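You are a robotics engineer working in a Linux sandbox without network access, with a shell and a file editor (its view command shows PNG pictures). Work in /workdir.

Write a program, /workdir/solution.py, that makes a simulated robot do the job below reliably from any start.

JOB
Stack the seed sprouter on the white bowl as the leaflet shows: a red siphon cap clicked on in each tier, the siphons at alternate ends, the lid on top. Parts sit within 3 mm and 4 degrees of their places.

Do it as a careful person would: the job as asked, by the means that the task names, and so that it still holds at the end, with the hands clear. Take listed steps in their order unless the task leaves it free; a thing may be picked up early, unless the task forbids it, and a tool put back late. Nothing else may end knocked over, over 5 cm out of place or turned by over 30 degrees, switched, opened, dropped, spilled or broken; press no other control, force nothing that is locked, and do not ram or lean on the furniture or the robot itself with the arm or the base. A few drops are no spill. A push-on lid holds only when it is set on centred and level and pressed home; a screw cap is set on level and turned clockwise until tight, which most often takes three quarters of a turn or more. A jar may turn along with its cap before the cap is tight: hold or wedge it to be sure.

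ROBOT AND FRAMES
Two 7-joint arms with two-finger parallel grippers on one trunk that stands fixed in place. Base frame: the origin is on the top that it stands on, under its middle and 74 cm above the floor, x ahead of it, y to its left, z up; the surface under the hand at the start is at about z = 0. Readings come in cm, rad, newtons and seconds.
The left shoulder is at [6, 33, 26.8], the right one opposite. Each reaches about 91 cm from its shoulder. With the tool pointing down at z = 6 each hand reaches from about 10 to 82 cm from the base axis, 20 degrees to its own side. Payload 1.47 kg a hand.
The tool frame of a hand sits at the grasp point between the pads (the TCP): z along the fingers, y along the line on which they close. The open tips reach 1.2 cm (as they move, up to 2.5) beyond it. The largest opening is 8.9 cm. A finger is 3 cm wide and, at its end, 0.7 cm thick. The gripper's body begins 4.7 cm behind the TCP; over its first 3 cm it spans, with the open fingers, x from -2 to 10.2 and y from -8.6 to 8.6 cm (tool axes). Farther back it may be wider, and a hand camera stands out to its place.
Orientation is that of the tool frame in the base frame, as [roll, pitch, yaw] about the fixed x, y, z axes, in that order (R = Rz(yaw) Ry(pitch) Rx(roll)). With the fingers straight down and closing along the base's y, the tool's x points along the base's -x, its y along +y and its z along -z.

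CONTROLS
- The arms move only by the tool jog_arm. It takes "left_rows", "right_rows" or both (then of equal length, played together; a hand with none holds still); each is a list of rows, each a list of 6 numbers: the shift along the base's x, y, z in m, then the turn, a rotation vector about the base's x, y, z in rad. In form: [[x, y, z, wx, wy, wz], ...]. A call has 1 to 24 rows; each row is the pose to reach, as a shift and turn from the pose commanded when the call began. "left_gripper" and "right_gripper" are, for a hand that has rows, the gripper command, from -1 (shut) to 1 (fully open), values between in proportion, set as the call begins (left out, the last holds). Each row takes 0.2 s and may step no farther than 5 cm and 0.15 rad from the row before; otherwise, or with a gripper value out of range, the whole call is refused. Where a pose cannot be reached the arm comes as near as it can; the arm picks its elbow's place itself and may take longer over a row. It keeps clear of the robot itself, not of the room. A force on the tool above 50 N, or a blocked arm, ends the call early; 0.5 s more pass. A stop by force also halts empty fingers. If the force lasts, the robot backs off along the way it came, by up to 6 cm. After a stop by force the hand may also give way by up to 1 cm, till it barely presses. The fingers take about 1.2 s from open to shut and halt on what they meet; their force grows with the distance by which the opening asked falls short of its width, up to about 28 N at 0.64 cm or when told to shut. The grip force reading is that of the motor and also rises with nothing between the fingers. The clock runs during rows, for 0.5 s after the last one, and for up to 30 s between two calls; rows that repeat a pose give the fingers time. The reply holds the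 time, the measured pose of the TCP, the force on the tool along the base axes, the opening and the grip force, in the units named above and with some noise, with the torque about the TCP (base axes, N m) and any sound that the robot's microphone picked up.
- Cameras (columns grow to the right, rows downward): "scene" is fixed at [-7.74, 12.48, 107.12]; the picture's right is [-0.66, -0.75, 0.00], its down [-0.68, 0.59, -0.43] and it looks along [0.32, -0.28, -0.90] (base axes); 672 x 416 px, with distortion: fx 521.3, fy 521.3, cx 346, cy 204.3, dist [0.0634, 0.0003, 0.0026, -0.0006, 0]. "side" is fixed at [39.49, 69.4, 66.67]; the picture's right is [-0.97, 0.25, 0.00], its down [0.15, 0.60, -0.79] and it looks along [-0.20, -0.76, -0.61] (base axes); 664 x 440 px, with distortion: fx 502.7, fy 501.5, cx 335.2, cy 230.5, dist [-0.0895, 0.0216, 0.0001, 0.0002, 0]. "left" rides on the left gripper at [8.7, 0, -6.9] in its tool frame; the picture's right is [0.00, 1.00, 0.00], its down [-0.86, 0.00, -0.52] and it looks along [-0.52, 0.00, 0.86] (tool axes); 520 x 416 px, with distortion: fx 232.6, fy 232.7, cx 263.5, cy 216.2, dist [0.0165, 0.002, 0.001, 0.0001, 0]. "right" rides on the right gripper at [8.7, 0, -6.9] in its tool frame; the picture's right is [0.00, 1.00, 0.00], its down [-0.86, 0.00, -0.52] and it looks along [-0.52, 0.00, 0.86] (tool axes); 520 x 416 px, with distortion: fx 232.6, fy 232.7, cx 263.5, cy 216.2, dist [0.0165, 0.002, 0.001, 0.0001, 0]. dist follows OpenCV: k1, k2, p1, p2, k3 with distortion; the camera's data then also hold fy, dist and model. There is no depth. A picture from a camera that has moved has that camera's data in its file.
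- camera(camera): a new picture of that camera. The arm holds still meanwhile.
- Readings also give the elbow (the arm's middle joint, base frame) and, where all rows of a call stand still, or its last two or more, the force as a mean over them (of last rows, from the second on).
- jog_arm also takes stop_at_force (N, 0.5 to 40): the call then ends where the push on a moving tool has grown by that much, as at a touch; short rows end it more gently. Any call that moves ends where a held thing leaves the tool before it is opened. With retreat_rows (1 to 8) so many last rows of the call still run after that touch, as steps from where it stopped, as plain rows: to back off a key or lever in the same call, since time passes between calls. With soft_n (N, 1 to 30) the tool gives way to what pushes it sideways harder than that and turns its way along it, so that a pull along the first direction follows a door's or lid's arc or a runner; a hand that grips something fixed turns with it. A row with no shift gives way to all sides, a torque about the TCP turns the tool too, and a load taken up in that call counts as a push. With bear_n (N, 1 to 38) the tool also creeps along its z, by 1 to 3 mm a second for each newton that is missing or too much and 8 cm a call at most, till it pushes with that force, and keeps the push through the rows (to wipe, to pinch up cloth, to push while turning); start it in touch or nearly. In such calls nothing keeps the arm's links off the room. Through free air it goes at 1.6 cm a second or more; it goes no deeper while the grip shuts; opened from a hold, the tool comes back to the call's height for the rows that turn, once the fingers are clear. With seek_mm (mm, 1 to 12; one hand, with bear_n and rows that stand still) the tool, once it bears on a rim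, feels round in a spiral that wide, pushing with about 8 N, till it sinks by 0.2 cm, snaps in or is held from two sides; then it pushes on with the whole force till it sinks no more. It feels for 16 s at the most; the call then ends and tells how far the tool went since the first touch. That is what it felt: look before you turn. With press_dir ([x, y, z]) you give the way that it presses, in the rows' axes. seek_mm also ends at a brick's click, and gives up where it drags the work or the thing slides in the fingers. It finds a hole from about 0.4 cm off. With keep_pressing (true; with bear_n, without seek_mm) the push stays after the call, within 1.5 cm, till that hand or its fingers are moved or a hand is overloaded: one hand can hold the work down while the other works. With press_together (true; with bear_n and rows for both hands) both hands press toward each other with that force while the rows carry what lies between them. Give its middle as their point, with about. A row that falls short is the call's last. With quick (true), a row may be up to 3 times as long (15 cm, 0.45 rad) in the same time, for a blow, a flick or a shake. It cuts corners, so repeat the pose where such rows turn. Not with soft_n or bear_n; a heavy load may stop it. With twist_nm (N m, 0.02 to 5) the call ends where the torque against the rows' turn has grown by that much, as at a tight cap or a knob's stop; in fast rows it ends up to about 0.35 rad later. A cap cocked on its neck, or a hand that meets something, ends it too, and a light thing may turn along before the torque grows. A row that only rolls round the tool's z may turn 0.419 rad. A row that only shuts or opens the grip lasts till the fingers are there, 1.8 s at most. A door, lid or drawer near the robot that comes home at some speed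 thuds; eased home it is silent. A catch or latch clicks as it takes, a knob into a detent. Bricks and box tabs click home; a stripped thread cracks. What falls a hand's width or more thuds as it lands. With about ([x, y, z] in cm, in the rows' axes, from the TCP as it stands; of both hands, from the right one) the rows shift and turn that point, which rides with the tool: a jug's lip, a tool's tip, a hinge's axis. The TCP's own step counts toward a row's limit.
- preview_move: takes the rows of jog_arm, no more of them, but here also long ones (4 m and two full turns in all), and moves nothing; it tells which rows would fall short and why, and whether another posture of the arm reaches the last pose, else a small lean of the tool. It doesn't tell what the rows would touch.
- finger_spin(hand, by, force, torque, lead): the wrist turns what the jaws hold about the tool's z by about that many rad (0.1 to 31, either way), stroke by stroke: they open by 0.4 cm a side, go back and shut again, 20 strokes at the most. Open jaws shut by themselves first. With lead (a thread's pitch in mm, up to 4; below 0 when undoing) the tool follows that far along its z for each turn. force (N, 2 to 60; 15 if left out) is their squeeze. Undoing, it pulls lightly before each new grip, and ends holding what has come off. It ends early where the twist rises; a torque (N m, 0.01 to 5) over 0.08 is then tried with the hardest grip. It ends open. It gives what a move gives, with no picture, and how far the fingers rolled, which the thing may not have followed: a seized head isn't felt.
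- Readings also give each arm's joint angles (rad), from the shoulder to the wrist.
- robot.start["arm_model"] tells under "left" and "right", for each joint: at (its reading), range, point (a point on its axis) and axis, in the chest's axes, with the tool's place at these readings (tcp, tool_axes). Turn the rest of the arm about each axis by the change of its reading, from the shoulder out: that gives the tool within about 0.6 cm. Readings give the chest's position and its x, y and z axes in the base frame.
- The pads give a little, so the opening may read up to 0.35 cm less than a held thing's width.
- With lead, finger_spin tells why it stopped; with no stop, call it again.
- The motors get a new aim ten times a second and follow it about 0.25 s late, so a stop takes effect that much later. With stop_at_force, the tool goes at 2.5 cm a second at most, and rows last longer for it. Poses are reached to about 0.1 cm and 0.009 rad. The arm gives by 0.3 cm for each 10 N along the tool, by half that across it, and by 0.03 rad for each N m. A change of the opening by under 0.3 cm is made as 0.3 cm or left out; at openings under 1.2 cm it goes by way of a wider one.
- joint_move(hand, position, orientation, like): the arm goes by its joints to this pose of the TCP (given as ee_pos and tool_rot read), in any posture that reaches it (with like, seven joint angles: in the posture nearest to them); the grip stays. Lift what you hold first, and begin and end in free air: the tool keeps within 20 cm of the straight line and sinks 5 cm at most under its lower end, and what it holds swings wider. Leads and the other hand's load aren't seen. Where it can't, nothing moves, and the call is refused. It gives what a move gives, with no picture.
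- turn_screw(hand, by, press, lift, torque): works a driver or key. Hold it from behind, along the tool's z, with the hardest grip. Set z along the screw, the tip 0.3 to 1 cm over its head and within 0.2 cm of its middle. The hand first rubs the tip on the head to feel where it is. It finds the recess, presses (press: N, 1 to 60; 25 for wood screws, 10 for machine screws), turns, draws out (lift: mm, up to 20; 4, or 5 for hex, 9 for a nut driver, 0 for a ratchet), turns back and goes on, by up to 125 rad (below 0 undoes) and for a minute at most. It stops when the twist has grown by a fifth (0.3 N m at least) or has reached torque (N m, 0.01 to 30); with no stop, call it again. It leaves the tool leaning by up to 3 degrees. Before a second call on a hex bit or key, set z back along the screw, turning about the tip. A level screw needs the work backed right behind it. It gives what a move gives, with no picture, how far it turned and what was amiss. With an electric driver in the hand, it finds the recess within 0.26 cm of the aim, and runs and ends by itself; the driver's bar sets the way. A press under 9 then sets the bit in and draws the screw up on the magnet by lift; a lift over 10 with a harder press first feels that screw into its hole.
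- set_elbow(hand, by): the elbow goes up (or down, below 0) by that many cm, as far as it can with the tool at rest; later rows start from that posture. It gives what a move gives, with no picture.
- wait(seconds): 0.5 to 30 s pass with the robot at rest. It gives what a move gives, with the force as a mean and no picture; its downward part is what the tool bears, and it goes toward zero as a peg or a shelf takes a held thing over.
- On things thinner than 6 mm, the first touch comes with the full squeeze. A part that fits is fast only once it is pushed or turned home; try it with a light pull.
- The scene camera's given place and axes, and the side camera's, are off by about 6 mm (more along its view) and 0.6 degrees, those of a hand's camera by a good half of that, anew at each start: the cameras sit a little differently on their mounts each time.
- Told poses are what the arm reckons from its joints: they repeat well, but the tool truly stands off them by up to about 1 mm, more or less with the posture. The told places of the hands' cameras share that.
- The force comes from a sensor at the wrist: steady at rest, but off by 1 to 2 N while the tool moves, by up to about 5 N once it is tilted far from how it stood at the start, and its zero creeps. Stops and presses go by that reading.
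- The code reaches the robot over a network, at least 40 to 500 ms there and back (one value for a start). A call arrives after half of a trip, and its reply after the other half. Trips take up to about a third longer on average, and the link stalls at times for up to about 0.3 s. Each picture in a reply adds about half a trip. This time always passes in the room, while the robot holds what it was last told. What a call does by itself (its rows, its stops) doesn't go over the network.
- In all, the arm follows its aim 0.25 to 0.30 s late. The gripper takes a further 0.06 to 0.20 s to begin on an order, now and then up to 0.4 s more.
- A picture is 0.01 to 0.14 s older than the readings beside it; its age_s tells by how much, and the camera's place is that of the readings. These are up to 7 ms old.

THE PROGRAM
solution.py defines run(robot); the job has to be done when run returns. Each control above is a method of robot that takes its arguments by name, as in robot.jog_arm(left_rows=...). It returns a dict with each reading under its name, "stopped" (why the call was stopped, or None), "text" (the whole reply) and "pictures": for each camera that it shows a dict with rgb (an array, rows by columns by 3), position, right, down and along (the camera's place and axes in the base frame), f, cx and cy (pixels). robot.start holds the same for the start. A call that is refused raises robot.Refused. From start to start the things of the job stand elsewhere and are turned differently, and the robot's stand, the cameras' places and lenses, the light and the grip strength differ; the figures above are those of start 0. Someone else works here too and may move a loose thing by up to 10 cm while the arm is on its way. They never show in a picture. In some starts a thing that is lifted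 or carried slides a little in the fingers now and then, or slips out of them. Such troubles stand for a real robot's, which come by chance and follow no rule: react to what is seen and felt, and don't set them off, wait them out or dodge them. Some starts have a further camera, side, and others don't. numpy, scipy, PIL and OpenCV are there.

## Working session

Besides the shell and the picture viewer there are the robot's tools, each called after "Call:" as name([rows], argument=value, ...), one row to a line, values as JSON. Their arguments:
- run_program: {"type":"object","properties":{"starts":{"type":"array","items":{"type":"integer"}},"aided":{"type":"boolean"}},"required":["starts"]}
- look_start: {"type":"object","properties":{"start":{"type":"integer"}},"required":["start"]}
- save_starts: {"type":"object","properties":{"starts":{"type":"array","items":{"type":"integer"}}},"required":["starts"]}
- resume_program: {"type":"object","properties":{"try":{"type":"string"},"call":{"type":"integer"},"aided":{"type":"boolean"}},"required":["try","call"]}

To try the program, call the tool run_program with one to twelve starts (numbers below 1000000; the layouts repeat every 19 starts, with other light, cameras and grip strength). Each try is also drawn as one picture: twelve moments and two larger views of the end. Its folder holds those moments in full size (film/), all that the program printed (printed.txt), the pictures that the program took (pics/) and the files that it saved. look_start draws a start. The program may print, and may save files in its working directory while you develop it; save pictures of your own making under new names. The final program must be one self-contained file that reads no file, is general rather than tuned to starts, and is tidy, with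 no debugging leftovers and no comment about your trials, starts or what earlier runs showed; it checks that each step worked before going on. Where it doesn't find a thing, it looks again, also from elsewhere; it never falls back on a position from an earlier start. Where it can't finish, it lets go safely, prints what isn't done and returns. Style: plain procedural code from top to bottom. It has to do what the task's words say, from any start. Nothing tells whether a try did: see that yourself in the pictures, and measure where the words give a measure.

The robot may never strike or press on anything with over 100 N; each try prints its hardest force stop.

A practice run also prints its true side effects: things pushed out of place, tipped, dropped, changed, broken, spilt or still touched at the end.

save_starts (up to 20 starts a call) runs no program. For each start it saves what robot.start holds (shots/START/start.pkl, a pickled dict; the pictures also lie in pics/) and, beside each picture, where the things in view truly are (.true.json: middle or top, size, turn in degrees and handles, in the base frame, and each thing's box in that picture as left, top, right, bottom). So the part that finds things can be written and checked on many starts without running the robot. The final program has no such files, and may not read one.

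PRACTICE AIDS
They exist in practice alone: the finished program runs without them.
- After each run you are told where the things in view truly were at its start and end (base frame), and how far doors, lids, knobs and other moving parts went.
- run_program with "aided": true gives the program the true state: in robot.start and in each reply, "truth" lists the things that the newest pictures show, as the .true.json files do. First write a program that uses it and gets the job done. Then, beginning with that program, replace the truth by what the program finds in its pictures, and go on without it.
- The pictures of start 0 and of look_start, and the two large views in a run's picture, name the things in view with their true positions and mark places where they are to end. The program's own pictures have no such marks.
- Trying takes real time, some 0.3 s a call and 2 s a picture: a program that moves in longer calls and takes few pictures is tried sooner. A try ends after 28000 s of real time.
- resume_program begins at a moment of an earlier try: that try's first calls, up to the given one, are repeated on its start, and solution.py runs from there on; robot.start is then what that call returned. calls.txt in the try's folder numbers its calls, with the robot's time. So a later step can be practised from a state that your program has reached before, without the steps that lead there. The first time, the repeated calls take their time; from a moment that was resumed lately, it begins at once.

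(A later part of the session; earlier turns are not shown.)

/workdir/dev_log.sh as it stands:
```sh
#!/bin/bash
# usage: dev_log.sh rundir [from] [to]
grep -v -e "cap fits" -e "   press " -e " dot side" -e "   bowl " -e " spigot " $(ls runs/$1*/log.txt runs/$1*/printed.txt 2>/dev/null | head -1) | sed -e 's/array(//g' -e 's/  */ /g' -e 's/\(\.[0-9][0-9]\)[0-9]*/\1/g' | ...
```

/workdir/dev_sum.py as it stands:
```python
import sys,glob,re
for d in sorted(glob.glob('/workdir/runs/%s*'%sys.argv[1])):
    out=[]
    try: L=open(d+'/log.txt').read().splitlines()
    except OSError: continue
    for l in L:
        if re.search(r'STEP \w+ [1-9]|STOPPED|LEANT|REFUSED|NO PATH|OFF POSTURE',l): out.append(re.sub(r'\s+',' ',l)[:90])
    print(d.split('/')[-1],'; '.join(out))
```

```bash
cd /workdir && cat dev_show.py | head -30; python dev_show.py 025_start105 476 484 | cut -c1-260; python dev_show.py 025_start105 510 518 | cut -c1-260;  python dev_show.py 025_start100 453 458 | cut -c1-260; python dev_show.py 025_start108 347 352 | cut -c1-260
```

```text
import sys,pickle,glob
import numpy as np
np.set_printoptions(precision=2,suppress=True,linewidth=200)
d=glob.glob(f'/workdir/runs/{sys.argv[1]}*')[0]
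tape=pickle.load(open(d+'/tape.pkl','rb'))
for n in range(int(sys.argv[2]),int(sys.argv[3])+1):
    name,kw,r=tape[n]
    if name in('wait','camera') and len(sys.argv)<5: continue
    k={a:(np.array(b)[-1]*[100,100,100,1,1,1] if a.endswith('rows') else np.array(b) if isinstance(b,list) else b) for a,b in kw.items()}
    print(n,name,*[f'{a}={b}' for a,b in k.items()])
    if isinstance(r,str): print('    REFUSED',r); continue
    h=kw.get('hand') or ('left' if 'left_rows' in kw else 'right')
    if h+'_ee_pos' in r: print('    ->',np.array(r[h+'_ee_pos']),np.array(r[h+'_joint angles']),'F',r[h+'_contact_force'],'gap',r[h+'_finger_gap'],r['stopped'] or '')
476 jog_arm left_rows=[ 0.03  0.07 -1.16 -0.01  0.   -0.  ] stop_at_force=3.5
    -> [ 11.78 -22.71   3.1 ] [1.14 0.63 0.13 1.87 0.88 0.86 0.93] F [0.1, -0.3, 0.4] gap 3.72 
477 jog_arm left_rows=[0. 0. 0. 0. 0. 0.] left_gripper=-1.0
    -> [ 11.78 -22.71   3.12] [1.14 0.63 0.13 1.87 0.88 0.86 0.93] F [0.1, -0.3, 0.5] gap 2.2 
478 jog_arm left_rows=[0. 0. 1. 0. 0. 0.]
    -> [ 11.78 -22.74   4.09] [1.14 0.61 0.13 1.87 0.87 0.87 0.95] F [0.6, -0.5, -0.1] gap 2.2 
479 jog_arm left_rows=[0.   0.01 5.5  0.   0.   0.  ]
    -> [ 11.82 -22.7    9.61] [1.13 0.49 0.12 1.88 0.82 0.95 1.03] F [-0.1, -0.2, 0.0] gap 2.2 
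480 joint_move hand=left position=[ 34.52 -37.47  21.08] like=[1.08 0.69 0.12 1.33 0.06 0.59 0.81] orientation=[ 2.65 -0.25 -0.23]
    -> [ 34.57 -37.46  21.1 ] [1.08 0.69 0.12 1.33 0.06 0.59 0.81] F [-0.2, -0.2, -0.1] gap 2.2 
481 joint_move hand=left position=[40.28 10.86 28.07] like=[ 0.21 -0.21  0.37  2.09 -0.01  1.3   0.19] orientation=[-3.05  0.03 -0.39]
    -> [40.25 10.93 28.08] [ 0.23 -0.21  0.36  2.09 -0.01  1.29  0.19] F [0.0, -0.5, 0.4] gap 2.2 
482 joint_move hand=left position=[28.   32.6  13.18] like=[ 0.11 -0.41  0.38  2.76 -0.36  1.23  0.29] orientation=[-2.58  0.35 -0.24]
    -> [30.86 28.67 15.18] [ 0.15 -0.37  0.35  2.64 -0.3   1.24  0.27] F [0.1, 0.7, -1.5] gap 0.0 stopped (left hand): the held thing left the tool; the commanded pose is now the measured one
483 jog_arm left_rows=[0. 0. 0. 0. 0. 0.] left_gripper=-0.4382022471910113
    -> [31.11 28.4  15.34] [ 0.16 -0.37  0.35  2.63 -0.3   1.24  0.27] F [-0.1, 0.0, 0.1] gap 2.48 
484 jog_arm left_rows=[0.  0.  3.5 0.  0.  0. ]
    -> [31.11 28.4  18.88] [ 0.17 -0.43  0.33  2.58 -0.28  1.34  0.22] F [0.0, 0.1, 0.1] gap 2.48 
510 jog_arm left_rows=[ 0.02 -0.   -5.33  0.   -0.   -0.  ] stop_at_force=4.5
    -> [18.18 59.33  4.32] [-1.25  0.16  0.01  2.44  0.17  1.05  0.18] F [0.1, -0.4, 0.3] gap 3.16 
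511 jog_arm left_rows=[-0.04 -0.   -1.22  0.   -0.   -0.  ] stop_at_force=3.5
    -> [18.14 59.34  3.13] [-1.25  0.19  0.    2.44  0.18  1.01  0.17] F [-0.2, -0.5, -0.3] gap 3.16 
512 jog_arm left_rows=[0. 0. 0. 0. 0. 0.] left_gripper=-1.0
    -> [18.12 59.36  3.13] [-1.24  0.19  0.    2.45  0.18  1.01  0.17] F [-0.1, -0.6, 0.2] gap 1.68 
513 jog_arm left_rows=[0. 0. 1. 0. 0. 0.]
    -> [18.13 59.34  4.09] [-1.24  0.16  0.    2.45  0.17  1.04  0.18] F [0.2, -0.6, -0.5] gap 1.68 
514 jog_arm left_rows=[ 0.01 -0.01  5.56  0.    0.    0.  ]
    -> [18.06 59.33  9.69] [-1.23  0.02 -0.02  2.42  0.15  1.21  0.2 ] F [0.3, -0.6, -0.6] gap 1.68 
515 joint_move hand=left position=[34.12 35.44 16.05] like=[-0.87  0.02  0.69  2.25  0.11  1.54 -2.76] orientation=[ 2.97 -0.65 -2.49]
    -> [34.11 35.4  16.04] [-0.8   0.02  0.62  2.25  0.11  1.53 -2.77] F [0.0, -0.3, 0.4] gap 1.68 
516 joint_move hand=left position=[30.24 30.84  8.91] like=[-0.87  0.44  0.69  2.25  0.11  1.54 -2.76] orientation=[-3.14 -1.05 -2.62]
    -> [30.23 30.81  8.94] [-0.86  0.43  0.68  2.25  0.11  1.53 -2.77] F [-0.4, -0.3, 0.5] gap 1.68 
517 jog_arm left_rows=[ 0.01  0.03 -4.89  0.    0.   -0.  ] stop_at_force=4.0
    -> [30.23 30.84  7.45] [-0.85  0.47  0.66  2.25  0.09  1.5  -2.77] F [-0.2, -0.7, 0.5] gap 0.0 stopped in row 5 (left hand): the held thing left the tool; the commanded pose is now the measured one
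518 jog_arm left_rows=[0. 0. 0. 0. 0. 0.] left_gripper=-0.4382022471910113
    -> [30.23 30.84  7.45] [-0.85  0.47  0.66  2.25  0.09  1.49 -2.77] F [-0.2, -0.6, 0.7] gap 2.48 
453 jog_arm right_rows=[ 0.    0.01 -1.19  0.   -0.    0.  ] stop_at_force=3.5
    -> [ 42.36 -30.57   4.54] [ 0.09  0.03 -0.03  2.63 -0.01  0.48  0.44] F [0.2, -0.1, 0.6] gap 4.15 
454 jog_arm right_rows=[0. 0. 0. 0. 0. 0.] right_gripper=-1.0
    -> [ 42.36 -30.57   4.55] [ 0.09  0.03 -0.03  2.63 -0.01  0.48  0.44] F [0.0, -0.2, 0.9] gap 2.35 
455 jog_arm right_rows=[0. 0. 1. 0. 0. 0.]
    -> [ 42.38 -30.55   5.62] [ 0.09 -0.01 -0.03  2.63 -0.01  0.52  0.45] F [0.2, 0.0, -0.2] gap 2.35 
456 jog_arm right_rows=[-0.01 -0.02  4.99  0.    0.    0.  ]
    -> [ 42.34 -30.55  10.61] [ 0.09 -0.15 -0.02  2.6  -0.01  0.69  0.45] F [0.1, 0.0, -0.2] gap 2.35 
457 joint_move hand=right position=[30.35  3.05 29.08] like=[ 0.94 -0.15  0.04  2.02  0.    1.27  0.68] orientation=[-3.14 -0.    0.29]
    -> [40.36 -8.38 21.39] [ 0.55 -0.15  0.06  2.26  0.01  1.02  0.56] F [-8.5, 12.1, 6.2] gap 0.0 stopped (right hand): the held thing left the tool; the commanded pose is now the measured one
458 jog_arm right_rows=[0. 0. 0. 0. 0. 0.] right_gripper=-0.4382022471910113
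    -> [40.77 -9.9  20.76] [ 0.54 -0.15  0.05  2.27 -0.    1.02  0.58] F [-0.2, -0.2, 0.8] gap 2.48 
347 jog_arm left_rows=[ 0.   -0.06 -1.12  0.   -0.   -0.  ] stop_at_force=3.5
    -> [41.28 38.9   5.25] [-0.17 -0.01  0.01  2.65  0.01  0.51  2.02] F [-0.1, 0.2, 0.0] gap 2.44 
348 jog_arm left_rows=[0. 0. 0. 0. 0. 0.] left_gripper=-1.0
    -> [41.26 38.9   5.24] [-0.17 -0.02  0.01  2.66  0.01  0.5   2.02] F [-0.1, 0.0, 0.4] gap 0.26 
349 jog_arm left_rows=[0. 0. 1. 0. 0. 0.]
    -> [41.26 38.9   6.3 ] [-0.17 -0.05  0.01  2.65  0.01  0.54  2.02] F [-0.6, 0.4, -0.2] gap 0.26 
350 jog_arm left_rows=[ 0.01 -0.    4.84  0.    0.    0.  ]
    -> [41.23 38.86 11.17] [-0.17 -0.19  0.01  2.61  0.01  0.72  2.02] F [-0.3, 0.3, -0.5] gap 0.26 
351 joint_move hand=left position=[31.82  5.98 19.65] like=[ 0.83 -0.29 -0.02  2.43 -0.01  1.    1.22] orientation=[3.14 0.   0.4 ]
    -> [40.96 20.73 15.43] [ 0.31 -0.24  0.03  2.52  0.    0.85  1.63] F [-2.0, -7.4, 3.1] gap 0.0 stopped (left hand): the held thing left the tool; the commanded pose is now the measured one
352 jog_arm left_rows=[0. 0. 0. 0. 0. 0.] left_gripper=-0.4382022471910113
    -> [41.1  21.81 15.25] [ 0.3  -0.24  0.01  2.52 -0.    0.85  1.64] F [-0.3, 0.6, -0.1] gap 2.48 
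```

Call:
run_program(starts=[112,113,114,115,116,117,118,119,120,121,122,123])

```text
start 112: the program ran to its end; ended at 675 s after 493 calls; force stops 0; side effects: none; picture: runs/026_start112/film.png
truly, at the start (base frame, cm): drip bowl middle [34.1, 2.1, 2.4], turned -145.0 degrees; sprouting tier middle [32.4, 21.4, 2.9], turned 160.0 degrees; sprouting tier middle [38.2, 36.2, 2.9], turned -11.0 degrees; sprouting tier middle [35.2, -16.6, 2.9], turned 0.0 degrees; sprouter lid middle [35.7, -32.5, 2.4], turned 146.0 degrees; siphon cap middle [23.2, -11.9, 1.8], turned 41.0 degrees; siphon cap middle [23.0, -23.3, 2.0], turned -90.0 degrees; siphon cap middle [15.0, -27.2, 0.9], turned -174.0 degrees; sprouter leaflet middle [57.5, 4.8, 13.3], turned -90.0 degrees; siphon board middle [32.2, -23.3, 0.5], turned -90.0 degrees; tray board middle [32.5, 25.8, 0.5], turned -97.0 degrees
truly, at the end (base frame, cm): drip bowl middle [34.1, 2.1, 2.4], turned -145.0 degrees; sprouting tier middle [34.1, 2.0, 9.6], turned 35.0 degrees; sprouting tier middle [34.1, 2.1, 13.0], turned -145.0 degrees; sprouting tier middle [34.1, 2.0, 6.2], turned -145.0 degrees; sprouter lid middle [34.1, 2.1, 15.9], turned -145.0 degrees; siphon cap middle [30.2, -0.8, 6.1], turned -111.0 degrees; siphon cap middle [38.1, 4.8, 9.5], turned -115.0 degrees; siphon cap middle [30.2, -0.7, 12.9], turned -51.0 degrees; tray board middle [32.5, 25.8, 0.5], turned -97.0 degrees; siphon board middle [32.2, -23.3, 0.5], turned -90.0 degrees
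The sprouter is stacked.
cpu 12.3

start 113: the program ran to its end; ended at 849 s after 585 calls; force stops 0; side effects: none; picture: runs/026_start113/film.png
truly, at the start (base frame, cm): drip bowl middle [24.8, 7.6, 2.4], turned 94.0 degrees; sprouting tier middle [27.0, 24.6, 2.9], turned -11.0 degrees; sprouting tier middle [29.5, 37.5, 2.9], turned -11.0 degrees; sprouting tier middle [29.9, -12.8, 2.9], turned 0.0 degrees; sprouter lid middle [29.9, -26.0, 2.4], turned 0.0 degrees; siphon cap middle [17.9, -10.3, 1.8], turned -173.0 degrees; siphon cap middle [17.7, -19.4, 2.0], turned -90.0 degrees; siphon cap middle [11.4, -21.1, 0.9], turned -89.0 degrees; siphon board middle [26.9, -19.4, 0.5], turned -90.0 degrees; sprouter leaflet middle [52.6, 9.9, 13.3], turned -90.0 degrees; tray board middle [28.3, 31.0, 0.5], turned -101.0 degrees
truly, at the end (base frame, cm): drip bowl middle [32.3, 4.1, 2.4], turned 95.0 degrees; sprouting tier middle [32.4, 4.1, 9.6], turned -84.0 degrees; sprouting tier middle [32.4, 4.1, 13.0], turned 95.0 degrees; sprouting tier middle [32.3, 4.2, 6.2], turned 95.0 degrees; sprouter lid middle [32.4, 4.1, 15.9], turned 95.0 degrees; siphon cap middle [31.9, 8.9, 6.1], turned -80.0 degrees; siphon cap middle [32.8, -0.6, 9.5], turned -95.0 degrees; siphon cap middle [31.9, 8.9, 12.9], turned 141.0 degrees; tray board middle [28.3, 31.0, 0.5], turned -101.0 degrees; siphon board middle [26.9, -19.4, 0.5], turned -90.0 degrees; sprouter leaflet middle [52.6, 9.9, 13.3], turned -90.0 degrees
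The sprouter is stacked.
cpu 13.7

start 114: the program ran to its end; ended at 885 s after 533 calls; force stops 0; side effects: none; picture: runs/026_start114/film.png
truly, at the start (base frame, cm): drip bowl middle [23.4, -9.1, 2.4], turned -172.0 degrees; sprouting tier middle [25.7, 9.5, 2.9], turned -138.0 degrees; sprouting tier middle [34.6, 24.0, 2.9], turned -13.0 degrees; sprouting tier middle [29.9, -27.8, 2.9], turned 0.0 degrees; sprouter lid middle [36.8, -45.2, 2.4], turned -164.0 degrees; siphon cap middle [17.7, -28.4, 2.0], turned -90.0 degrees; siphon cap middle [19.0, -32.3, 1.8], turned 22.0 degrees; siphon cap middle [16.7, -36.2, 1.8], turned 101.0 degrees; sprouter leaflet middle [51.9, -10.1, 13.3], turned -93.0 degrees; siphon board middle [26.9, -34.4, 0.5], turned -90.0 degrees; tray board middle [27.7, 14.5, 0.5], turned -102.0 degrees
truly, at the end (base frame, cm): drip bowl middle [23.4, -9.1, 2.4], turned -172.0 degrees; sprouting tier middle [23.5, -9.1, 9.6], turned 9.0 degrees; sprouting tier middle [23.4, -9.0, 13.0], turned -172.0 degrees; sprouting tier middle [23.4, -9.2, 6.2], turned -172.0 degrees; sprouter lid middle [23.4, -9.0, 15.9], turned 9.0 degrees; siphon cap middle [18.7, -9.9, 6.1], turned -110.0 degrees; siphon cap middle [28.2, -8.4, 9.5], turned -85.0 degrees; siphon cap middle [18.6, -9.7, 12.9], turned 9.0 degrees; siphon board middle [26.9, -34.4, 0.5], turned -90.0 degrees; sprouter leaflet middle [51.9, -10.1, 13.3], turned -93.0 degrees; tray board middle [27.7, 14.5, 0.5], turned -102.0 degrees
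The sprouter is stacked.
cpu 15.6

start 115: the program ran to its end; ended at 735 s after 487 calls; force stops 0; side effects: none; picture: runs/026_start115/film.png
truly, at the start (base frame, cm): drip bowl middle [32.2, 5.1, 2.4], turned -122.0 degrees; sprouting tier middle [34.6, 23.4, 2.9], turned -3.0 degrees; sprouting tier middle [35.3, 36.6, 2.9], turned -3.0 degrees; sprouting tier middle [34.9, -12.8, 2.9], turned 0.0 degrees; sprouter lid middle [40.2, -32.6, 2.3], turned 108.0 degrees; siphon cap middle [22.9, -10.1, 1.8], turned -130.0 degrees; siphon cap middle [22.7, -19.4, 2.0], turned -90.0 degrees; siphon cap middle [26.9, -23.8, 1.8], turned -1.0 degrees; sprouter leaflet middle [57.8, 2.5, 13.3], turned -88.0 degrees; siphon board middle [31.9, -19.4, 0.5], turned -90.0 degrees; tray board middle [35.0, 30.0, 0.5], turned -93.0 degrees
truly, at the end (base frame, cm): drip bowl middle [32.3, 5.1, 2.4], turned -122.0 degrees; sprouting tier middle [32.3, 5.1, 9.6], turned 58.0 degrees; sprouting tier middle [32.3, 5.1, 13.0], turned -122.0 degrees; sprouting tier middle [32.3, 5.2, 6.2], turned -122.0 degrees; sprouter lid middle [32.3, 5.2, 15.9], turned -122.0 degrees; siphon cap middle [29.7, 1.1, 6.1], turned -142.0 degrees; siphon cap middle [34.8, 9.2, 9.5], turned -131.0 degrees; siphon cap middle [29.7, 1.0, 12.9], turned 20.0 degrees; tray board middle [35.0, 30.0, 0.5], turned -93.0 degrees; siphon board middle [31.9, -19.4, 0.5], turned -90.0 degrees
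The sprouter is stacked.
cpu 11.2

start 116: the program ran to its end; ended at 978 s after 589 calls; force stops 0; side effects: none; picture: runs/026_start116/film.png
truly, at the start (base frame, cm): drip bowl middle [40.4, -4.9, 2.4], turned 72.0 degrees; sprouting tier middle [36.6, 13.7, 2.9], turned 0.0 degrees; sprouting tier middle [32.2, 28.8, 2.9], turned 46.0 degrees; sprouting tier middle [39.9, -22.8, 2.9], turned 0.0 degrees; sprouter lid middle [43.1, -39.7, 2.4], turned 108.0 degrees; siphon cap middle [29.3, -24.1, 1.8], turned 12.0 degrees; siphon cap middle [28.1, -32.3, 1.8], turned -153.0 degrees; siphon cap middle [22.8, -35.8, 1.1], turned -156.0 degrees; sprouter leaflet middle [62.0, -8.0, 13.3], turned -88.0 degrees; siphon board middle [36.9, -29.4, 0.5], turned -90.0 degrees; tray board middle [36.6, 20.3, 0.5], turned -90.0 degrees
truly, at the end (base frame, cm): drip bowl middle [34.6, -4.3, 2.4], turned 71.0 degrees; sprouting tier middle [34.5, -4.3, 9.6], turned -109.0 degrees; sprouting tier middle [34.5, -4.3, 13.0], turned 72.0 degrees; sprouting tier middle [34.6, -4.3, 6.2], turned 71.0 degrees; sprouter lid middle [34.4, -4.4, 15.9], turned -108.0 degrees; siphon cap middle [36.1, 0.3, 6.1], turned -170.0 degrees; siphon cap middle [33.0, -8.8, 9.5], turned -26.0 degrees; siphon cap middle [36.0, 0.2, 12.9], turned -91.0 degrees; siphon board middle [36.9, -29.4, 0.5], turned -90.0 degrees; tray board middle [36.6, 20.3, 0.5], turned -90.0 degrees
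The sprouter is stacked.
cpu 16.9

start 117: the program ran to its end; ended at 852 s after 591 calls; force stops 0; side effects: none; picture: runs/026_start117/film.png
truly, at the start (base frame, cm): drip bowl middle [38.8, -7.0, 2.4], turned -170.0 degrees; sprouting tier middle [34.8, 10.2, 2.9], turned -8.0 degrees; sprouting tier middle [37.0, 30.9, 2.9], turned -105.0 degrees; sprouting tier middle [39.9, -22.8, 2.9], turned 0.0 degrees; sprouter lid middle [43.2, -41.3, 2.4], turned -57.0 degrees; siphon cap middle [29.0, -20.5, 1.8], turned 62.0 degrees; siphon cap middle [27.7, -29.4, 2.0], turned -90.0 degrees; siphon cap middle [20.5, -35.3, 0.9], turned 68.0 degrees; sprouter leaflet middle [62.8, -2.1, 13.3], turned -90.0 degrees; siphon board middle [36.9, -29.4, 0.5], turned -90.0 degrees; tray board middle [37.8, 19.9, 0.5], turned -93.0 degrees
truly, at the end (base frame, cm): drip bowl middle [38.8, -7.0, 2.4], turned -170.0 degrees; sprouting tier middle [38.8, -7.2, 9.6], turned 11.0 degrees; sprouting tier middle [38.9, -7.2, 13.0], turned -169.0 degrees; sprouting tier middle [38.8, -7.1, 6.2], turned -170.0 degrees; sprouter lid middle [38.9, -7.2, 15.9], turned 10.0 degrees; siphon cap middle [34.1, -8.0, 6.1], turned 86.0 degrees; siphon cap middle [43.5, -6.3, 9.5], turned -72.0 degrees; siphon cap middle [34.2, -8.0, 12.9], turned 166.0 degrees; siphon board middle [36.9, -29.4, 0.5], turned -90.0 degrees; tray board middle [37.8, 19.9, 0.5], turned -93.0 degrees
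The sprouter is stacked.
cpu 15.8

start 118: the program ran to its end; ended at 717 s after 516 calls; force stops 0; side effects: none; picture: runs/026_start118/film.png
truly, at the start (base frame, cm): drip bowl middle [33.4, 5.2, 2.4], turned 113.0 degrees; sprouting tier middle [37.0, 22.6, 2.9], turned -2.0 degrees; sprouting tier middle [41.7, 40.7, 2.9], turned 73.0 degrees; sprouting tier middle [39.9, -12.8, 2.9], turned 0.0 degrees; sprouter lid middle [42.6, -28.3, 2.4], turned -82.0 degrees; siphon cap middle [27.6, -9.3, 1.8], turned -87.0 degrees; siphon cap middle [29.5, -17.8, 1.8], turned -26.0 degrees; siphon cap middle [23.1, -21.6, 1.1], turned -171.0 degrees; tray board middle [37.3, 29.2, 0.5], turned -92.0 degrees; sprouter leaflet middle [62.5, 13.1, 13.3], turned -92.0 degrees; siphon board middle [36.9, -19.4, 0.5], turned -90.0 degrees
truly, at the end (base frame, cm): drip bowl middle [33.4, 5.2, 2.4], turned 113.0 degrees; sprouting tier middle [33.5, 5.1, 9.6], turned -67.0 degrees; sprouting tier middle [33.5, 5.2, 13.0], turned 112.0 degrees; sprouting tier middle [33.5, 5.1, 6.2], turned 113.0 degrees; sprouter lid middle [33.6, 5.2, 15.9], turned -67.0 degrees; siphon cap middle [31.7, 9.6, 6.1], turned 121.0 degrees; siphon cap middle [35.3, 0.7, 9.5], turned 111.0 degrees; siphon cap middle [31.7, 9.6, 12.9], turned -70.0 degrees; tray board middle [37.3, 29.2, 0.5], turned -92.0 degrees; siphon board middle [36.9, -19.4, 0.5], turned -90.0 degrees; sprouter leaflet middle [62.5, 13.1, 13.3], turned -92.0 degrees
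The sprouter is stacked.
cpu 13.0

start 119: the program ran to its end; ended at 743 s after 539 calls; force stops 0; side effects: none; picture: runs/026_start119/film.png
truly, at the start (base frame, cm): drip bowl middle [36.8, 4.9, 2.4], turned -73.0 degrees; sprouting tier middle [33.8, 25.0, 2.9], turned 169.0 degrees; sprouting tier middle [44.7, 39.6, 2.9], turned 170.0 degrees; sprouting tier middle [39.9, -12.8, 2.9], turned 0.0 degrees; sprouter lid middle [42.4, -30.6, 2.4], turned 69.0 degrees; siphon cap middle [27.7, -13.4, 2.0], turned -90.0 degrees; siphon cap middle [30.8, -20.3, 1.8], turned 79.0 degrees; siphon cap middle [22.1, -29.7, 0.8], turned 57.0 degrees; siphon board middle [36.9, -19.4, 0.5], turned -90.0 degrees; sprouter leaflet middle [63.2, 1.0, 13.3], turned -91.0 degrees; tray board middle [39.0, 30.6, 0.5], turned -100.0 degrees
truly, at the end (base frame, cm): drip bowl middle [36.8, 4.9, 2.4], turned -73.0 degrees; sprouting tier middle [36.9, 5.0, 9.6], turned 107.0 degrees; sprouting tier middle [36.9, 4.9, 13.0], turned -73.0 degrees; sprouting tier middle [36.9, 4.9, 6.2], turned -73.0 degrees; sprouter lid middle [36.9, 4.8, 15.9], turned 107.0 degrees; siphon cap middle [38.3, 0.3, 6.1], turned -92.0 degrees; siphon cap middle [35.5, 9.6, 9.5], turned -64.0 degrees; siphon cap middle [38.3, 0.3, 12.9], turned 9.0 degrees; tray board middle [39.1, 30.6, 0.5], turned -100.0 degrees; siphon board middle [36.9, -19.4, 0.5], turned -90.0 degrees
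The sprouter is stacked.
cpu 12.6

start 120: the program ran to its end; ended at 1297 s after 850 calls; force stops 0; side effects: none; picture: runs/026_start120/film.png
truly, at the start (base frame, cm): drip bowl middle [33.3, -3.4, 2.4], turned -72.0 degrees; sprouting tier middle [31.9, 18.6, 2.9], turned 10.0 degrees; sprouting tier middle [33.2, 30.3, 2.9], turned 10.0 degrees; sprouting tier middle [39.0, -22.3, 2.9], turned 6.0 degrees; sprouter lid middle [38.7, -41.9, 2.3], turned -16.0 degrees; siphon cap middle [29.0, -23.3, 1.8], turned 41.0 degrees; siphon cap middle [28.0, -28.9, 1.8], turned 22.0 degrees; siphon cap middle [19.5, -39.4, 0.9], turned -34.0 degrees; sprouter leaflet middle [62.2, -0.7, 13.3], turned -93.0 degrees; siphon board middle [36.6, -29.2, 0.5], turned -84.0 degrees; tray board middle [34.4, 23.8, 0.5], turned -80.0 degrees
truly, at the end (base frame, cm): drip bowl middle [33.3, -3.4, 2.4], turned -72.0 degrees; sprouting tier middle [33.3, -3.3, 9.6], turned 108.0 degrees; sprouting tier middle [33.2, -3.4, 13.0], turned -72.0 degrees; sprouting tier middle [33.3, -3.4, 6.2], turned -72.0 degrees; sprouter lid middle [38.7, -42.0, 2.3], turned -16.0 degrees; siphon cap middle [34.7, -8.0, 6.1], turned 6.0 degrees; siphon cap middle [59.1, -24.1, 0.8], turned -98.0 degrees; siphon cap middle [31.8, 1.3, 9.5], turned -20.0 degrees; siphon board middle [36.6, -29.2, 0.5], turned -84.0 degrees; tray board middle [34.4, 23.8, 0.5], turned -80.0 degrees
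Not done: the cap of tier 3, the lid.
cpu 38.9

start 121: the program ran to its end; ended at 690 s after 430 calls; force stops 0; side effects: none; picture: runs/026_start121/film.png
truly, at the start (base frame, cm): drip bowl middle [34.5, -4.8, 2.4], turned -89.0 degrees; sprouting tier middle [38.2, 12.5, 2.9], turned 25.0 degrees; sprouting tier middle [32.4, 31.3, 2.9], turned 33.0 degrees; sprouting tier middle [39.9, -22.3, 2.9], turned 2.0 degrees; sprouter lid middle [40.7, -44.1, 2.1], turned -36.0 degrees; siphon cap middle [29.0, -17.4, 1.7], turned 67.0 degrees; siphon cap middle [27.9, -29.3, 2.0], turned -88.0 degrees; siphon cap middle [21.7, -36.1, 0.9], turned 56.0 degrees; siphon board middle [37.1, -29.0, 0.5], turned -88.0 degrees; sprouter leaflet middle [62.7, 0.7, 13.3], turned -90.0 degrees; tray board middle [34.9, 20.0, 0.5], turned -86.0 degrees
truly, at the end (base frame, cm): drip bowl middle [34.5, -4.8, 2.4], turned -88.0 degrees; sprouting tier middle [34.5, -4.8, 9.6], turned 91.0 degrees; sprouting tier middle [34.5, -4.9, 13.0], turned -89.0 degrees; sprouting tier middle [34.5, -4.8, 6.2], turned -89.0 degrees; sprouter lid middle [34.5, -4.8, 15.9], turned 91.0 degrees; siphon cap middle [34.6, -9.6, 6.1], turned -56.0 degrees; siphon cap middle [34.4, 0.0, 9.5], turned -78.0 degrees; siphon cap middle [34.6, -9.7, 12.9], turned 137.0 degrees; siphon board middle [37.1, -29.0, 0.5], turned -88.0 degrees; tray board middle [34.9, 20.0, 0.5], turned -86.0 degrees
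The sprouter is stacked.
cpu 9.8

start 122: the program ran to its end; ended at 851 s after 622 calls; force stops 0; side effects: none; picture: runs/026_start122/film.png
truly, at the start (base frame, cm): drip bowl middle [26.4, 11.2, 2.4], turned -37.0 degrees; sprouting tier middle [26.9, 28.0, 2.9], turned 0.0 degrees; sprouting tier middle [30.4, 46.3, 2.9], turned -162.0 degrees; sprouting tier middle [30.0, -7.1, 2.9], turned 0.0 degrees; sprouter lid middle [29.6, -23.4, 2.4], turned -55.0 degrees; siphon cap middle [19.3, -1.8, 1.8], turned 57.0 degrees; siphon cap middle [17.8, -13.7, 2.0], turned -90.0 degrees; siphon cap middle [10.7, -23.7, 0.9], turned 44.0 degrees; tray board middle [26.9, 34.6, 0.5], turned -90.0 degrees; sprouter leaflet middle [51.0, 11.7, 13.3], turned -92.0 degrees; siphon board middle [27.0, -13.7, 0.5], turned -90.0 degrees
truly, at the end (base frame, cm): drip bowl middle [26.4, 11.2, 2.4], turned -37.0 degrees; sprouting tier middle [26.4, 11.1, 9.6], turned 144.0 degrees; sprouting tier middle [26.4, 11.1, 13.0], turned -36.0 degrees; sprouting tier middle [26.4, 11.2, 6.2], turned -36.0 degrees; sprouter lid middle [26.3, 11.2, 15.9], turned -35.0 degrees; siphon cap middle [30.3, 8.3, 6.1], turned -61.0 degrees; siphon cap middle [22.5, 13.9, 9.5], turned -133.0 degrees; siphon cap middle [30.3, 8.3, 12.9], turned -48.0 degrees; tray board middle [26.9, 34.6, 0.5], turned -90.0 degrees; sprouter leaflet middle [51.0, 11.7, 13.3], turned -92.0 degrees; siphon board middle [27.0, -13.7, 0.5], turned -90.0 degrees
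The sprouter is stacked.
cpu 12.8

start 123: the program ran to its end; ended at 1427 s after 887 calls; force stops 0; side effects: none; picture: runs/026_start123/film.png
truly, at the start (base frame, cm): drip bowl middle [33.0, -4.8, 2.4], turned -54.0 degrees; sprouting tier middle [36.6, 12.5, 2.9], turned -2.0 degrees; sprouting tier middle [45.4, 27.3, 2.9], turned 72.0 degrees; sprouting tier middle [39.9, -22.8, 2.9], turned 0.0 degrees; sprouter lid middle [37.8, -40.4, 2.4], turned -156.0 degrees; siphon cap middle [29.7, -20.1, 1.8], turned -38.0 degrees; siphon cap middle [30.0, -28.4, 1.8], turned 63.0 degrees; siphon cap middle [19.0, -36.2, 0.9], turned -165.0 degrees; siphon board middle [36.9, -29.4, 0.5], turned -90.0 degrees; sprouter leaflet middle [61.3, -8.2, 13.3], turned -88.0 degrees; tray board middle [36.8, 19.1, 0.5], turned -92.0 degrees
truly, at the end (base frame, cm): drip bowl middle [33.0, -4.9, 2.4], turned -54.0 degrees; sprouting tier middle [33.1, -4.9, 9.6], turned 126.0 degrees; sprouting tier middle [33.0, -4.9, 13.0], turned -54.0 degrees; sprouting tier middle [33.0, -4.9, 6.2], turned -54.0 degrees; sprouter lid middle [37.8, -40.4, 2.4], turned -156.0 degrees; siphon cap middle [29.1, -10.0, 0.8], turned 120.0 degrees; siphon cap middle [35.9, -8.8, 6.1], turned -40.0 degrees; siphon cap middle [30.2, -1.0, 9.5], turned 147.0 degrees; siphon board middle [36.9, -29.4, 0.5], turned -90.0 degrees; tray board middle [36.8, 19.1, 0.5], turned -92.0 degrees
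Not done: the cap of tier 3, the lid.
cpu 40.1
```

```bash
cd /workdir && python dev_sum.py 026 | cut -c1-700; echo; grep -n "STEP\|STOPPED" runs/026_start120/log.txt | cut -c1-150 | head -30; W=250 ./dev_log.sh 026_start120 340 620
```

```text
026_start112 
026_start113 [31 40s] STEP get_ready 1 level 0
026_start114 [95 166s] REFUSED left [ 1.26 0.67 -0.29 1.28 0.07 1.56 0.33] [1.2 1.18 0.14 0.61 0.22 1.7; [97 169s] REFUSED left [ 1.23 0.92 -0.07 0.95 0.14 1.65 0.54] [1.2 1.18 0.14 0.61 0.22 1.7; [99 170s] REFUSED left [1.21 1.05 0.04 0.78 0.17 1.7 0.65] [1.2 1.18 0.14 0.61 0.22 1.75 0; [111 190s] STEP fit_siphon 1 level 1; [121 206s] REFUSED left [ 1.05 0.93 0.4 0.99 -0.47 1.8 0.06] [ 1.08 1.22 0.53 0.61 -0.11 1; [123 209s] REFUSED left [ 1.07 1.09 0.47 0.78 -0.28 1.77 0.49] [ 1.08 1.22 0.53 0.61 -0.11; [136 230s] STEP fit_siphon 2 level 1
026_start115 [76 120s] OFF POSTURE right [ 0.96 0.03 0.09 2.31 -0. 0.8 0.04] [ 0.6 0.04 0.45 2.31 -0.02
026_start116 [23 36s] STEP get_ready 1 level 0; [400 656s] STEP fit_siphon 1 level 3; [458 764s] OFF POSTURE left [ 0.13 -0. 0.06 2.47 0.63 0.97 -2.35] [-0.55 0. 0.73 2.47 0.63; [491 823s] OFF POSTURE left [ 0.13 -0.01 0.05 2.47 0.63 0.98 -2.34] [-0.54 -0.02 0.72 2.47
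026_start117 [137 205s] STOPPED joint_move stopped (right hand): the held thing left the tool; the comm; [149 222s] STEP fit_siphon 1 level 1; [328 480s] STEP fit_siphon 1 level 2; [450 646s] STOPPED jog_arm stopped in row 5 (left hand): the held thing left the tool; the; [462 664s] STEP fit_siphon 1 level 3; [586 844s] OFF POSTURE right [ 1.03 0.03 -0.02 2.04 -0.48 1.37 2.22] [ 0.72 0.03 0.29 2.04
026_start118 
026_start119 [394 542s] STOPPED joint_move stopped (left hand): the held thing left the tool; the comma; [406 557s] STEP fit_siphon 1 level 3
026_start120 [231 363s] STOPPED joint_move stopped (right hand): the held thing left the tool; the comm; [243 380s] STEP fit_siphon 1 level 2; [267 415s] STEP fit_siphon 2 level 2; [286 442s] STEP fit_siphon 3 level 2; [424 654s] STEP fit_siphon 1 level 3; [458 704s] STEP fit_siphon 2 level 3; [482 739s] STEP fit_siphon 3 level 3; [554 850s] STEP fit_siphon 4 level 3; [573 879s] STEP fit_siphon 5 level 3; [617 944s] STEP fit_siphon 6 level 3; [661 1009s] STEP fit_siphon 7 level 3; [708 1084s] STEP fit_siphon 8 level 3; [730 1117s] STEP fit_siphon 9 level 3; [774 1183s] STEP fit_siphon 10 level 3; [793 1209s] STEP fit_siphon 11 level 3
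026_start121 
026_start122 
026_start123 [111 184s] STOPPED joint_move stopped (right hand): the held thing left the tool; the comm; [123 205s] STEP fit_siphon 1 level 1; [143 235s] STEP fit_siphon 2 level 1; [163 264s] STEP fit_siphon 3 level 1; [308 489s] STEP fit_siphon 1 level 2; [332 524s] STEP fit_siphon 2 level 2; [356 559s] STEP fit_siphon 3 level 2; [535 849s] STEP fit_siphon 1 level 3; [558 886s] STEP fit_siphon 2 level 3; [578 920s] STEP fit_siphon 3 level 3; [630 1006s] STEP fit_siphon 4 level 3; [654 1044s] STEP fit_siphon 5 level 3; [678 1084s] STEP fit_siphon 6 level 3; [701 1122s] STEP fit_siphon 7 level 3; [747 1202s] STEP fit_siphon 8 level 3; [770 1240s] STEP fit_siphon 9 level 3; [794 1278s] STEP fi

1:[0 0s] STEP get_ready 0 level 0
23:[53 78s] STEP stack_tier 0 level 0
37:[86 133s] STEP fit_siphon 0 level 1
72:[171 262s] STEP stack_tier 0 level 1
86:[211 327s] STEP fit_siphon 0 level 2
98:[231 363s]    STOPPED joint_move stopped (right hand): the held thing left the tool; the commanded pose is now the measured one
102:[243 380s] STEP fit_siphon 1 level 2
111:[267 415s] STEP fit_siphon 2 level 2
117:[286 442s] STEP fit_siphon 3 level 2
148:[374 580s] STEP stack_tier 0 level 2
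162:[409 634s] STEP fit_siphon 0 level 3
170:[424 654s] STEP fit_siphon 1 level 3
183:[458 704s] STEP fit_siphon 2 level 3
192:[482 739s] STEP fit_siphon 3 level 3
207:[554 850s] STEP fit_siphon 4 level 3
213:[573 879s] STEP fit_siphon 5 level 3
228:[617 944s] STEP fit_siphon 6 level 3
243:[661 1009s] STEP fit_siphon 7 level 3
249:[708 1084s] STEP fit_siphon 8 level 3
258:[730 1117s] STEP fit_siphon 9 level 3
274:[774 1183s] STEP fit_siphon 10 level 3
281:[793 1209s] STEP fit_siphon 11 level 3
[342 534s] stack [33.22 -3.41 11.55] 108.14 shift [-0.02 0.03 -0.03] found 1.0 0.02 tilt 0.05 
[348 541s] cap in hand [-0.05 -0.01 -0.03] found 1.0 
[354 550s] lowered [-0.03 0.04 0.48] [ 0.1 -0.1 0.2] True
[354 550s] cap touch [-0.03 0.04 0.08] [ 0.1 -0.1 0.2]
[360 558s] stack [33.15 -3.29 11.56] 108.22 shift [-0.07 0.11 0.01] found 1.0 0.02 tilt 0.05 
[360 558s] cap in tier [ 4.82 -0. -1.8 ] 2.69
[364 566s] lowered [0.06 0.01 0.66] [-0.1 0. 0.8] True
[368 570s] HEARD ['heard: snap'] snap
[374 580s] stack [33.2 -3.26 11.58] 108.1 shift [0.05 0.04 0.02] found 0.93 0.03 tilt 0.0 
[374 580s] cap in tier [ 4.61 -0.11 -1.8 ] 1.19
[374 580s] STEP stack_tier 0 level 2
[379 589s] tier [33.21 30.35 4.94] 10.07 tilt 0.17 shift [0.01 0.25 0.04] found 1.0 0.03 
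[379 589s] grip ('left', 0.78, [ 2. , -4.86, 0.45]), [ 0.29, -0.52, 0. , 2.88, -0. , 0.78, 0.47]))
[383 596s] tier [33.24 30.31 4.89] 10.06 tilt 0.22 shift [ 0.04 -0.05 -0.05] found 1.0 0.03 
[388 606s] lowered [ 0. 0.01 -0.03] [ 0. 0. -0.2] False
[389 608s] shut 0.27 [0.1 0. 0. ] [ 2.03 -4.86 0.48]
[394 614s] stack [33.25 -3.33 11.58] 107.89 shift [ 0.05 -0.07 0. ] found 1.0 0.04 tilt 0.05 
[398 619s] in hand [ 2.04 -4.84 0.52] shift [0.01 0.02 0.04] turn [-0.02 -0.19 -0.14] found 1.0 0.08 
[403 626s] lowered [-0.03 -0.06 0.41] [-0.2 0.2 0.9] True
[403 626s] nest 0.01 [0.1, 0.03, 0.01]
[403 626s] pull [-0.05 -0.05] [-0.03 -0.06 0.01] [-0.2 0.2 0.9]
[409 634s] on stack tier [-0.01 -0.03 0.06] yaw 0.09 tilt 0.72 found 0.98 0.04 
[409 634s] STEP fit_siphon 0 level 3
[415 642s] cap [ 58.98 -24.17 0.96] [-0.96 0.1 0.27] found 0.77 0.09 
[415 642s] end 1.0 facing 0.39 ratio 1.09
[415 642s] end 1.0 facing 0.57 ratio 1.07
[415 642s] cap plan None
[418 647s] stack [33.22 -3.33 15.03] -72.01 shift [ 0. -0. -0.01] found 0.98 0.02 tilt 0.05 
[424 654s] survey ('lid', [ 38.8, -41.5, 1.8]), 0.98) ('tier', [ 38.8, -41.1, 4.9]), 0.66) ('tier', [33.6, -1.1, 4.9]), 0.43) ('tier', [ 6. , -32.7, 4.9]), 0.39) ('tier', [ 55.2, -16.7, 4.9]), 0.37) ('tier', [56. , 15.3, 4.9]), 0.37) caps [[ 58.97, -
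[424 654s] STEP fit_siphon 1 level 3
[433 668s] cap [ 59.06 -24.14 0.84] [ 0.99 -0.15 0. ] found 0.6 0.07 
[438 676s] cap [ 59.07 -24.11 0.78] [ 0.99 -0.16 0. ] found 0.62 0.07 
[443 683s] cap [ 59.02 -24.1 0.82] [ 0.99 -0.14 0. ] found 0.7 0.06 
[448 691s] cap [ 59.08 -24.09 0.84] [ 0.9 -0.3 0.32] found 0.77 0.06 
[448 691s] end 1.0 facing 0.61 ratio 1.24
[448 691s] cap plan None
[452 697s] stack [33.2 -3.32 15.02] -72.08 shift [-0.02 0.01 -0.01] found 0.93 0.03 tilt 0.03 
[458 704s] survey ('lid', [ 38.8, -41.9, 1.8]), 0.98) ('tier', [ 38.8, -41.5, 4.9]), 0.66) ('tier', [33.6, -1.1, 4.9]), 0.43) ('tier', [ 6. , -32.7, 4.9]), 0.38) ('tier', [ 55.2, -16.7, 4.9]), 0.37) ('tier', [56.4, 15.3, 4.9]), 0.35) caps [[ 58.79, -
[458 704s] STEP fit_siphon 2 level 3
[467 717s] cap [ 59.04 -24.13 0.84] [ 0.99 -0.16 0. ] found 0.68 0.08 
[472 726s] cap [ 59.1 -24.09 0.74] [ 0.99 -0.16 0. ] found 0.75 0.06 
[472 726s] end -1.0 facing 0.4 ratio 0.72
[472 726s] cap plan None
[476 732s] stack [33.2 -3.35 14.99] -72.13 shift [ 0. -0.02 -0.03] found 0.93 0.03 tilt 0.03 
[482 739s] survey ('lid', [ 38.8, -41.9, 1.8]), 0.98) ('tier', [ 38.8, -41.5, 4.9]), 0.67) ('tier', [33.6, -1.1, 4.9]), 0.42) ('tier', [ 6. , -32.7, 4.9]), 0.38) ('tier', [ 55.2, -16.7, 4.9]), 0.37) ('tier', [56. , 15.3, 4.9]), 0.36) caps [[ 58.93, -
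[482 739s] STEP fit_siphon 3 level 3
[491 753s] cap [ 59.04 -24.14 0.82] [ 0.99 -0.14 0. ] found 0.67 0.07 
[496 760s] cap [ 59.07 -24.12 0.75] [ 0.99 -0.15 0. ] found 0.66 0.07 
[501 768s] cap [ 59.13 -24.1 0.87] [ 0.88 -0.28 0.38] found 0.7 0.06 
[506 776s] cap [ 59.08 -24.11 0.83] [ 0.99 -0.12 0. ] found 0.67 0.07 
[511 784s] cap [ 59.06 -24.11 0.8 ] [ 0.99 -0.12 0. ] found 0.68 0.07 
[516 791s] cap [ 59.07 -24.11 0.79] [ 0.99 -0.12 0. ] found 0.68 0.07 
[520 797s] stack [33.23 -3.33 15.01] -72.12 shift [0.03 0.02 0.02] found 0.93 0.03 tilt 0.03 
[554 850s] survey ('lid', [ 38.8, -41.9, 1.8]), 0.97) ('tier', [ 38.8, -41.9, 4.9]), 0.59) ('tier', [33.6, -1.1, 4.9]), 0.43) ('tier', [ 6. , -32.7, 4.9]), 0.38) ('tier', [ 55.6, -16.7, 4.9]), 0.38) ('tier', [56.4, 15.3, 4.9]), 0.35) caps [[ 59. , -2
[554 850s] STEP fit_siphon 4 level 3
[563 866s] cap [ 59.06 -24.05 0.71] [ 0.98 -0.2 0. ] found 0.72 0.07 
[563 866s] cap plan None
[567 872s] stack [33.2 -3.33 14.99] -72.03 shift [-0.03 -0. -0.02] found 0.95 0.03 tilt 0.02 
[573 879s] survey ('lid', [ 38.8, -41.9, 1.8]), 0.98) ('tier', [ 38.8, -41.5, 4.9]), 0.67) ('tier', [33.2, -1.1, 4.9]), 0.43) ('tier', [ 6. , -32.7, 4.9]), 0.38) ('tier', [ 55.2, -16.7, 4.9]), 0.37) ('tier', [56. , 15.3, 4.9]), 0.36) caps [[ 58.87, -
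[573 879s] STEP fit_siphon 5 level 3
[582 892s] cap [ 59.07 -24.14 0.77] [ 0.99 -0.14 0. ] found 0.6 0.07 
[587 901s] cap [ 59.05 -24.12 0.83] [ 0.99 -0.11 0. ] found 0.7 0.06 
[592 909s] cap [ 59.04 -24.14 0.8 ] [ 1. -0.09 0. ] found 0.66 0.07 
[597 916s] cap [ 59.07 -24.09 0.69] [ 0.99 -0.12 0. ] found 0.69 0.07 
[602 924s] cap [ 59.05 -24.06 0.79] [ 0.99 -0.14 0. ] found 0.7 0.07 
[607 932s] cap [ 59.04 -24.11 0.83] [ 0.99 -0.13 0. ] found 0.68 0.07 
[611 937s] stack [33.22 -3.34 15. ] -72.13 shift [ 0.02 -0.02 0.01] found 0.93 0.03 tilt 0.02 
[617 944s] survey ('lid', [ 38.8, -41.9, 1.8]), 0.98) ('tier', [ 38.8, -41.5, 4.9]), 0.67) ('tier', [33.6, -1.1, 4.9]), 0.43) ('tier', [ 6. , -32.7, 4.9]), 0.38) ('tier', [ 55.2, -16.7, 4.9]), 0.37) ('tier', [56.4, 15.3, 4.9]), 0.36) caps [[ 58.99, -
[617 944s] STEP fit_siphon 6 level 3
```

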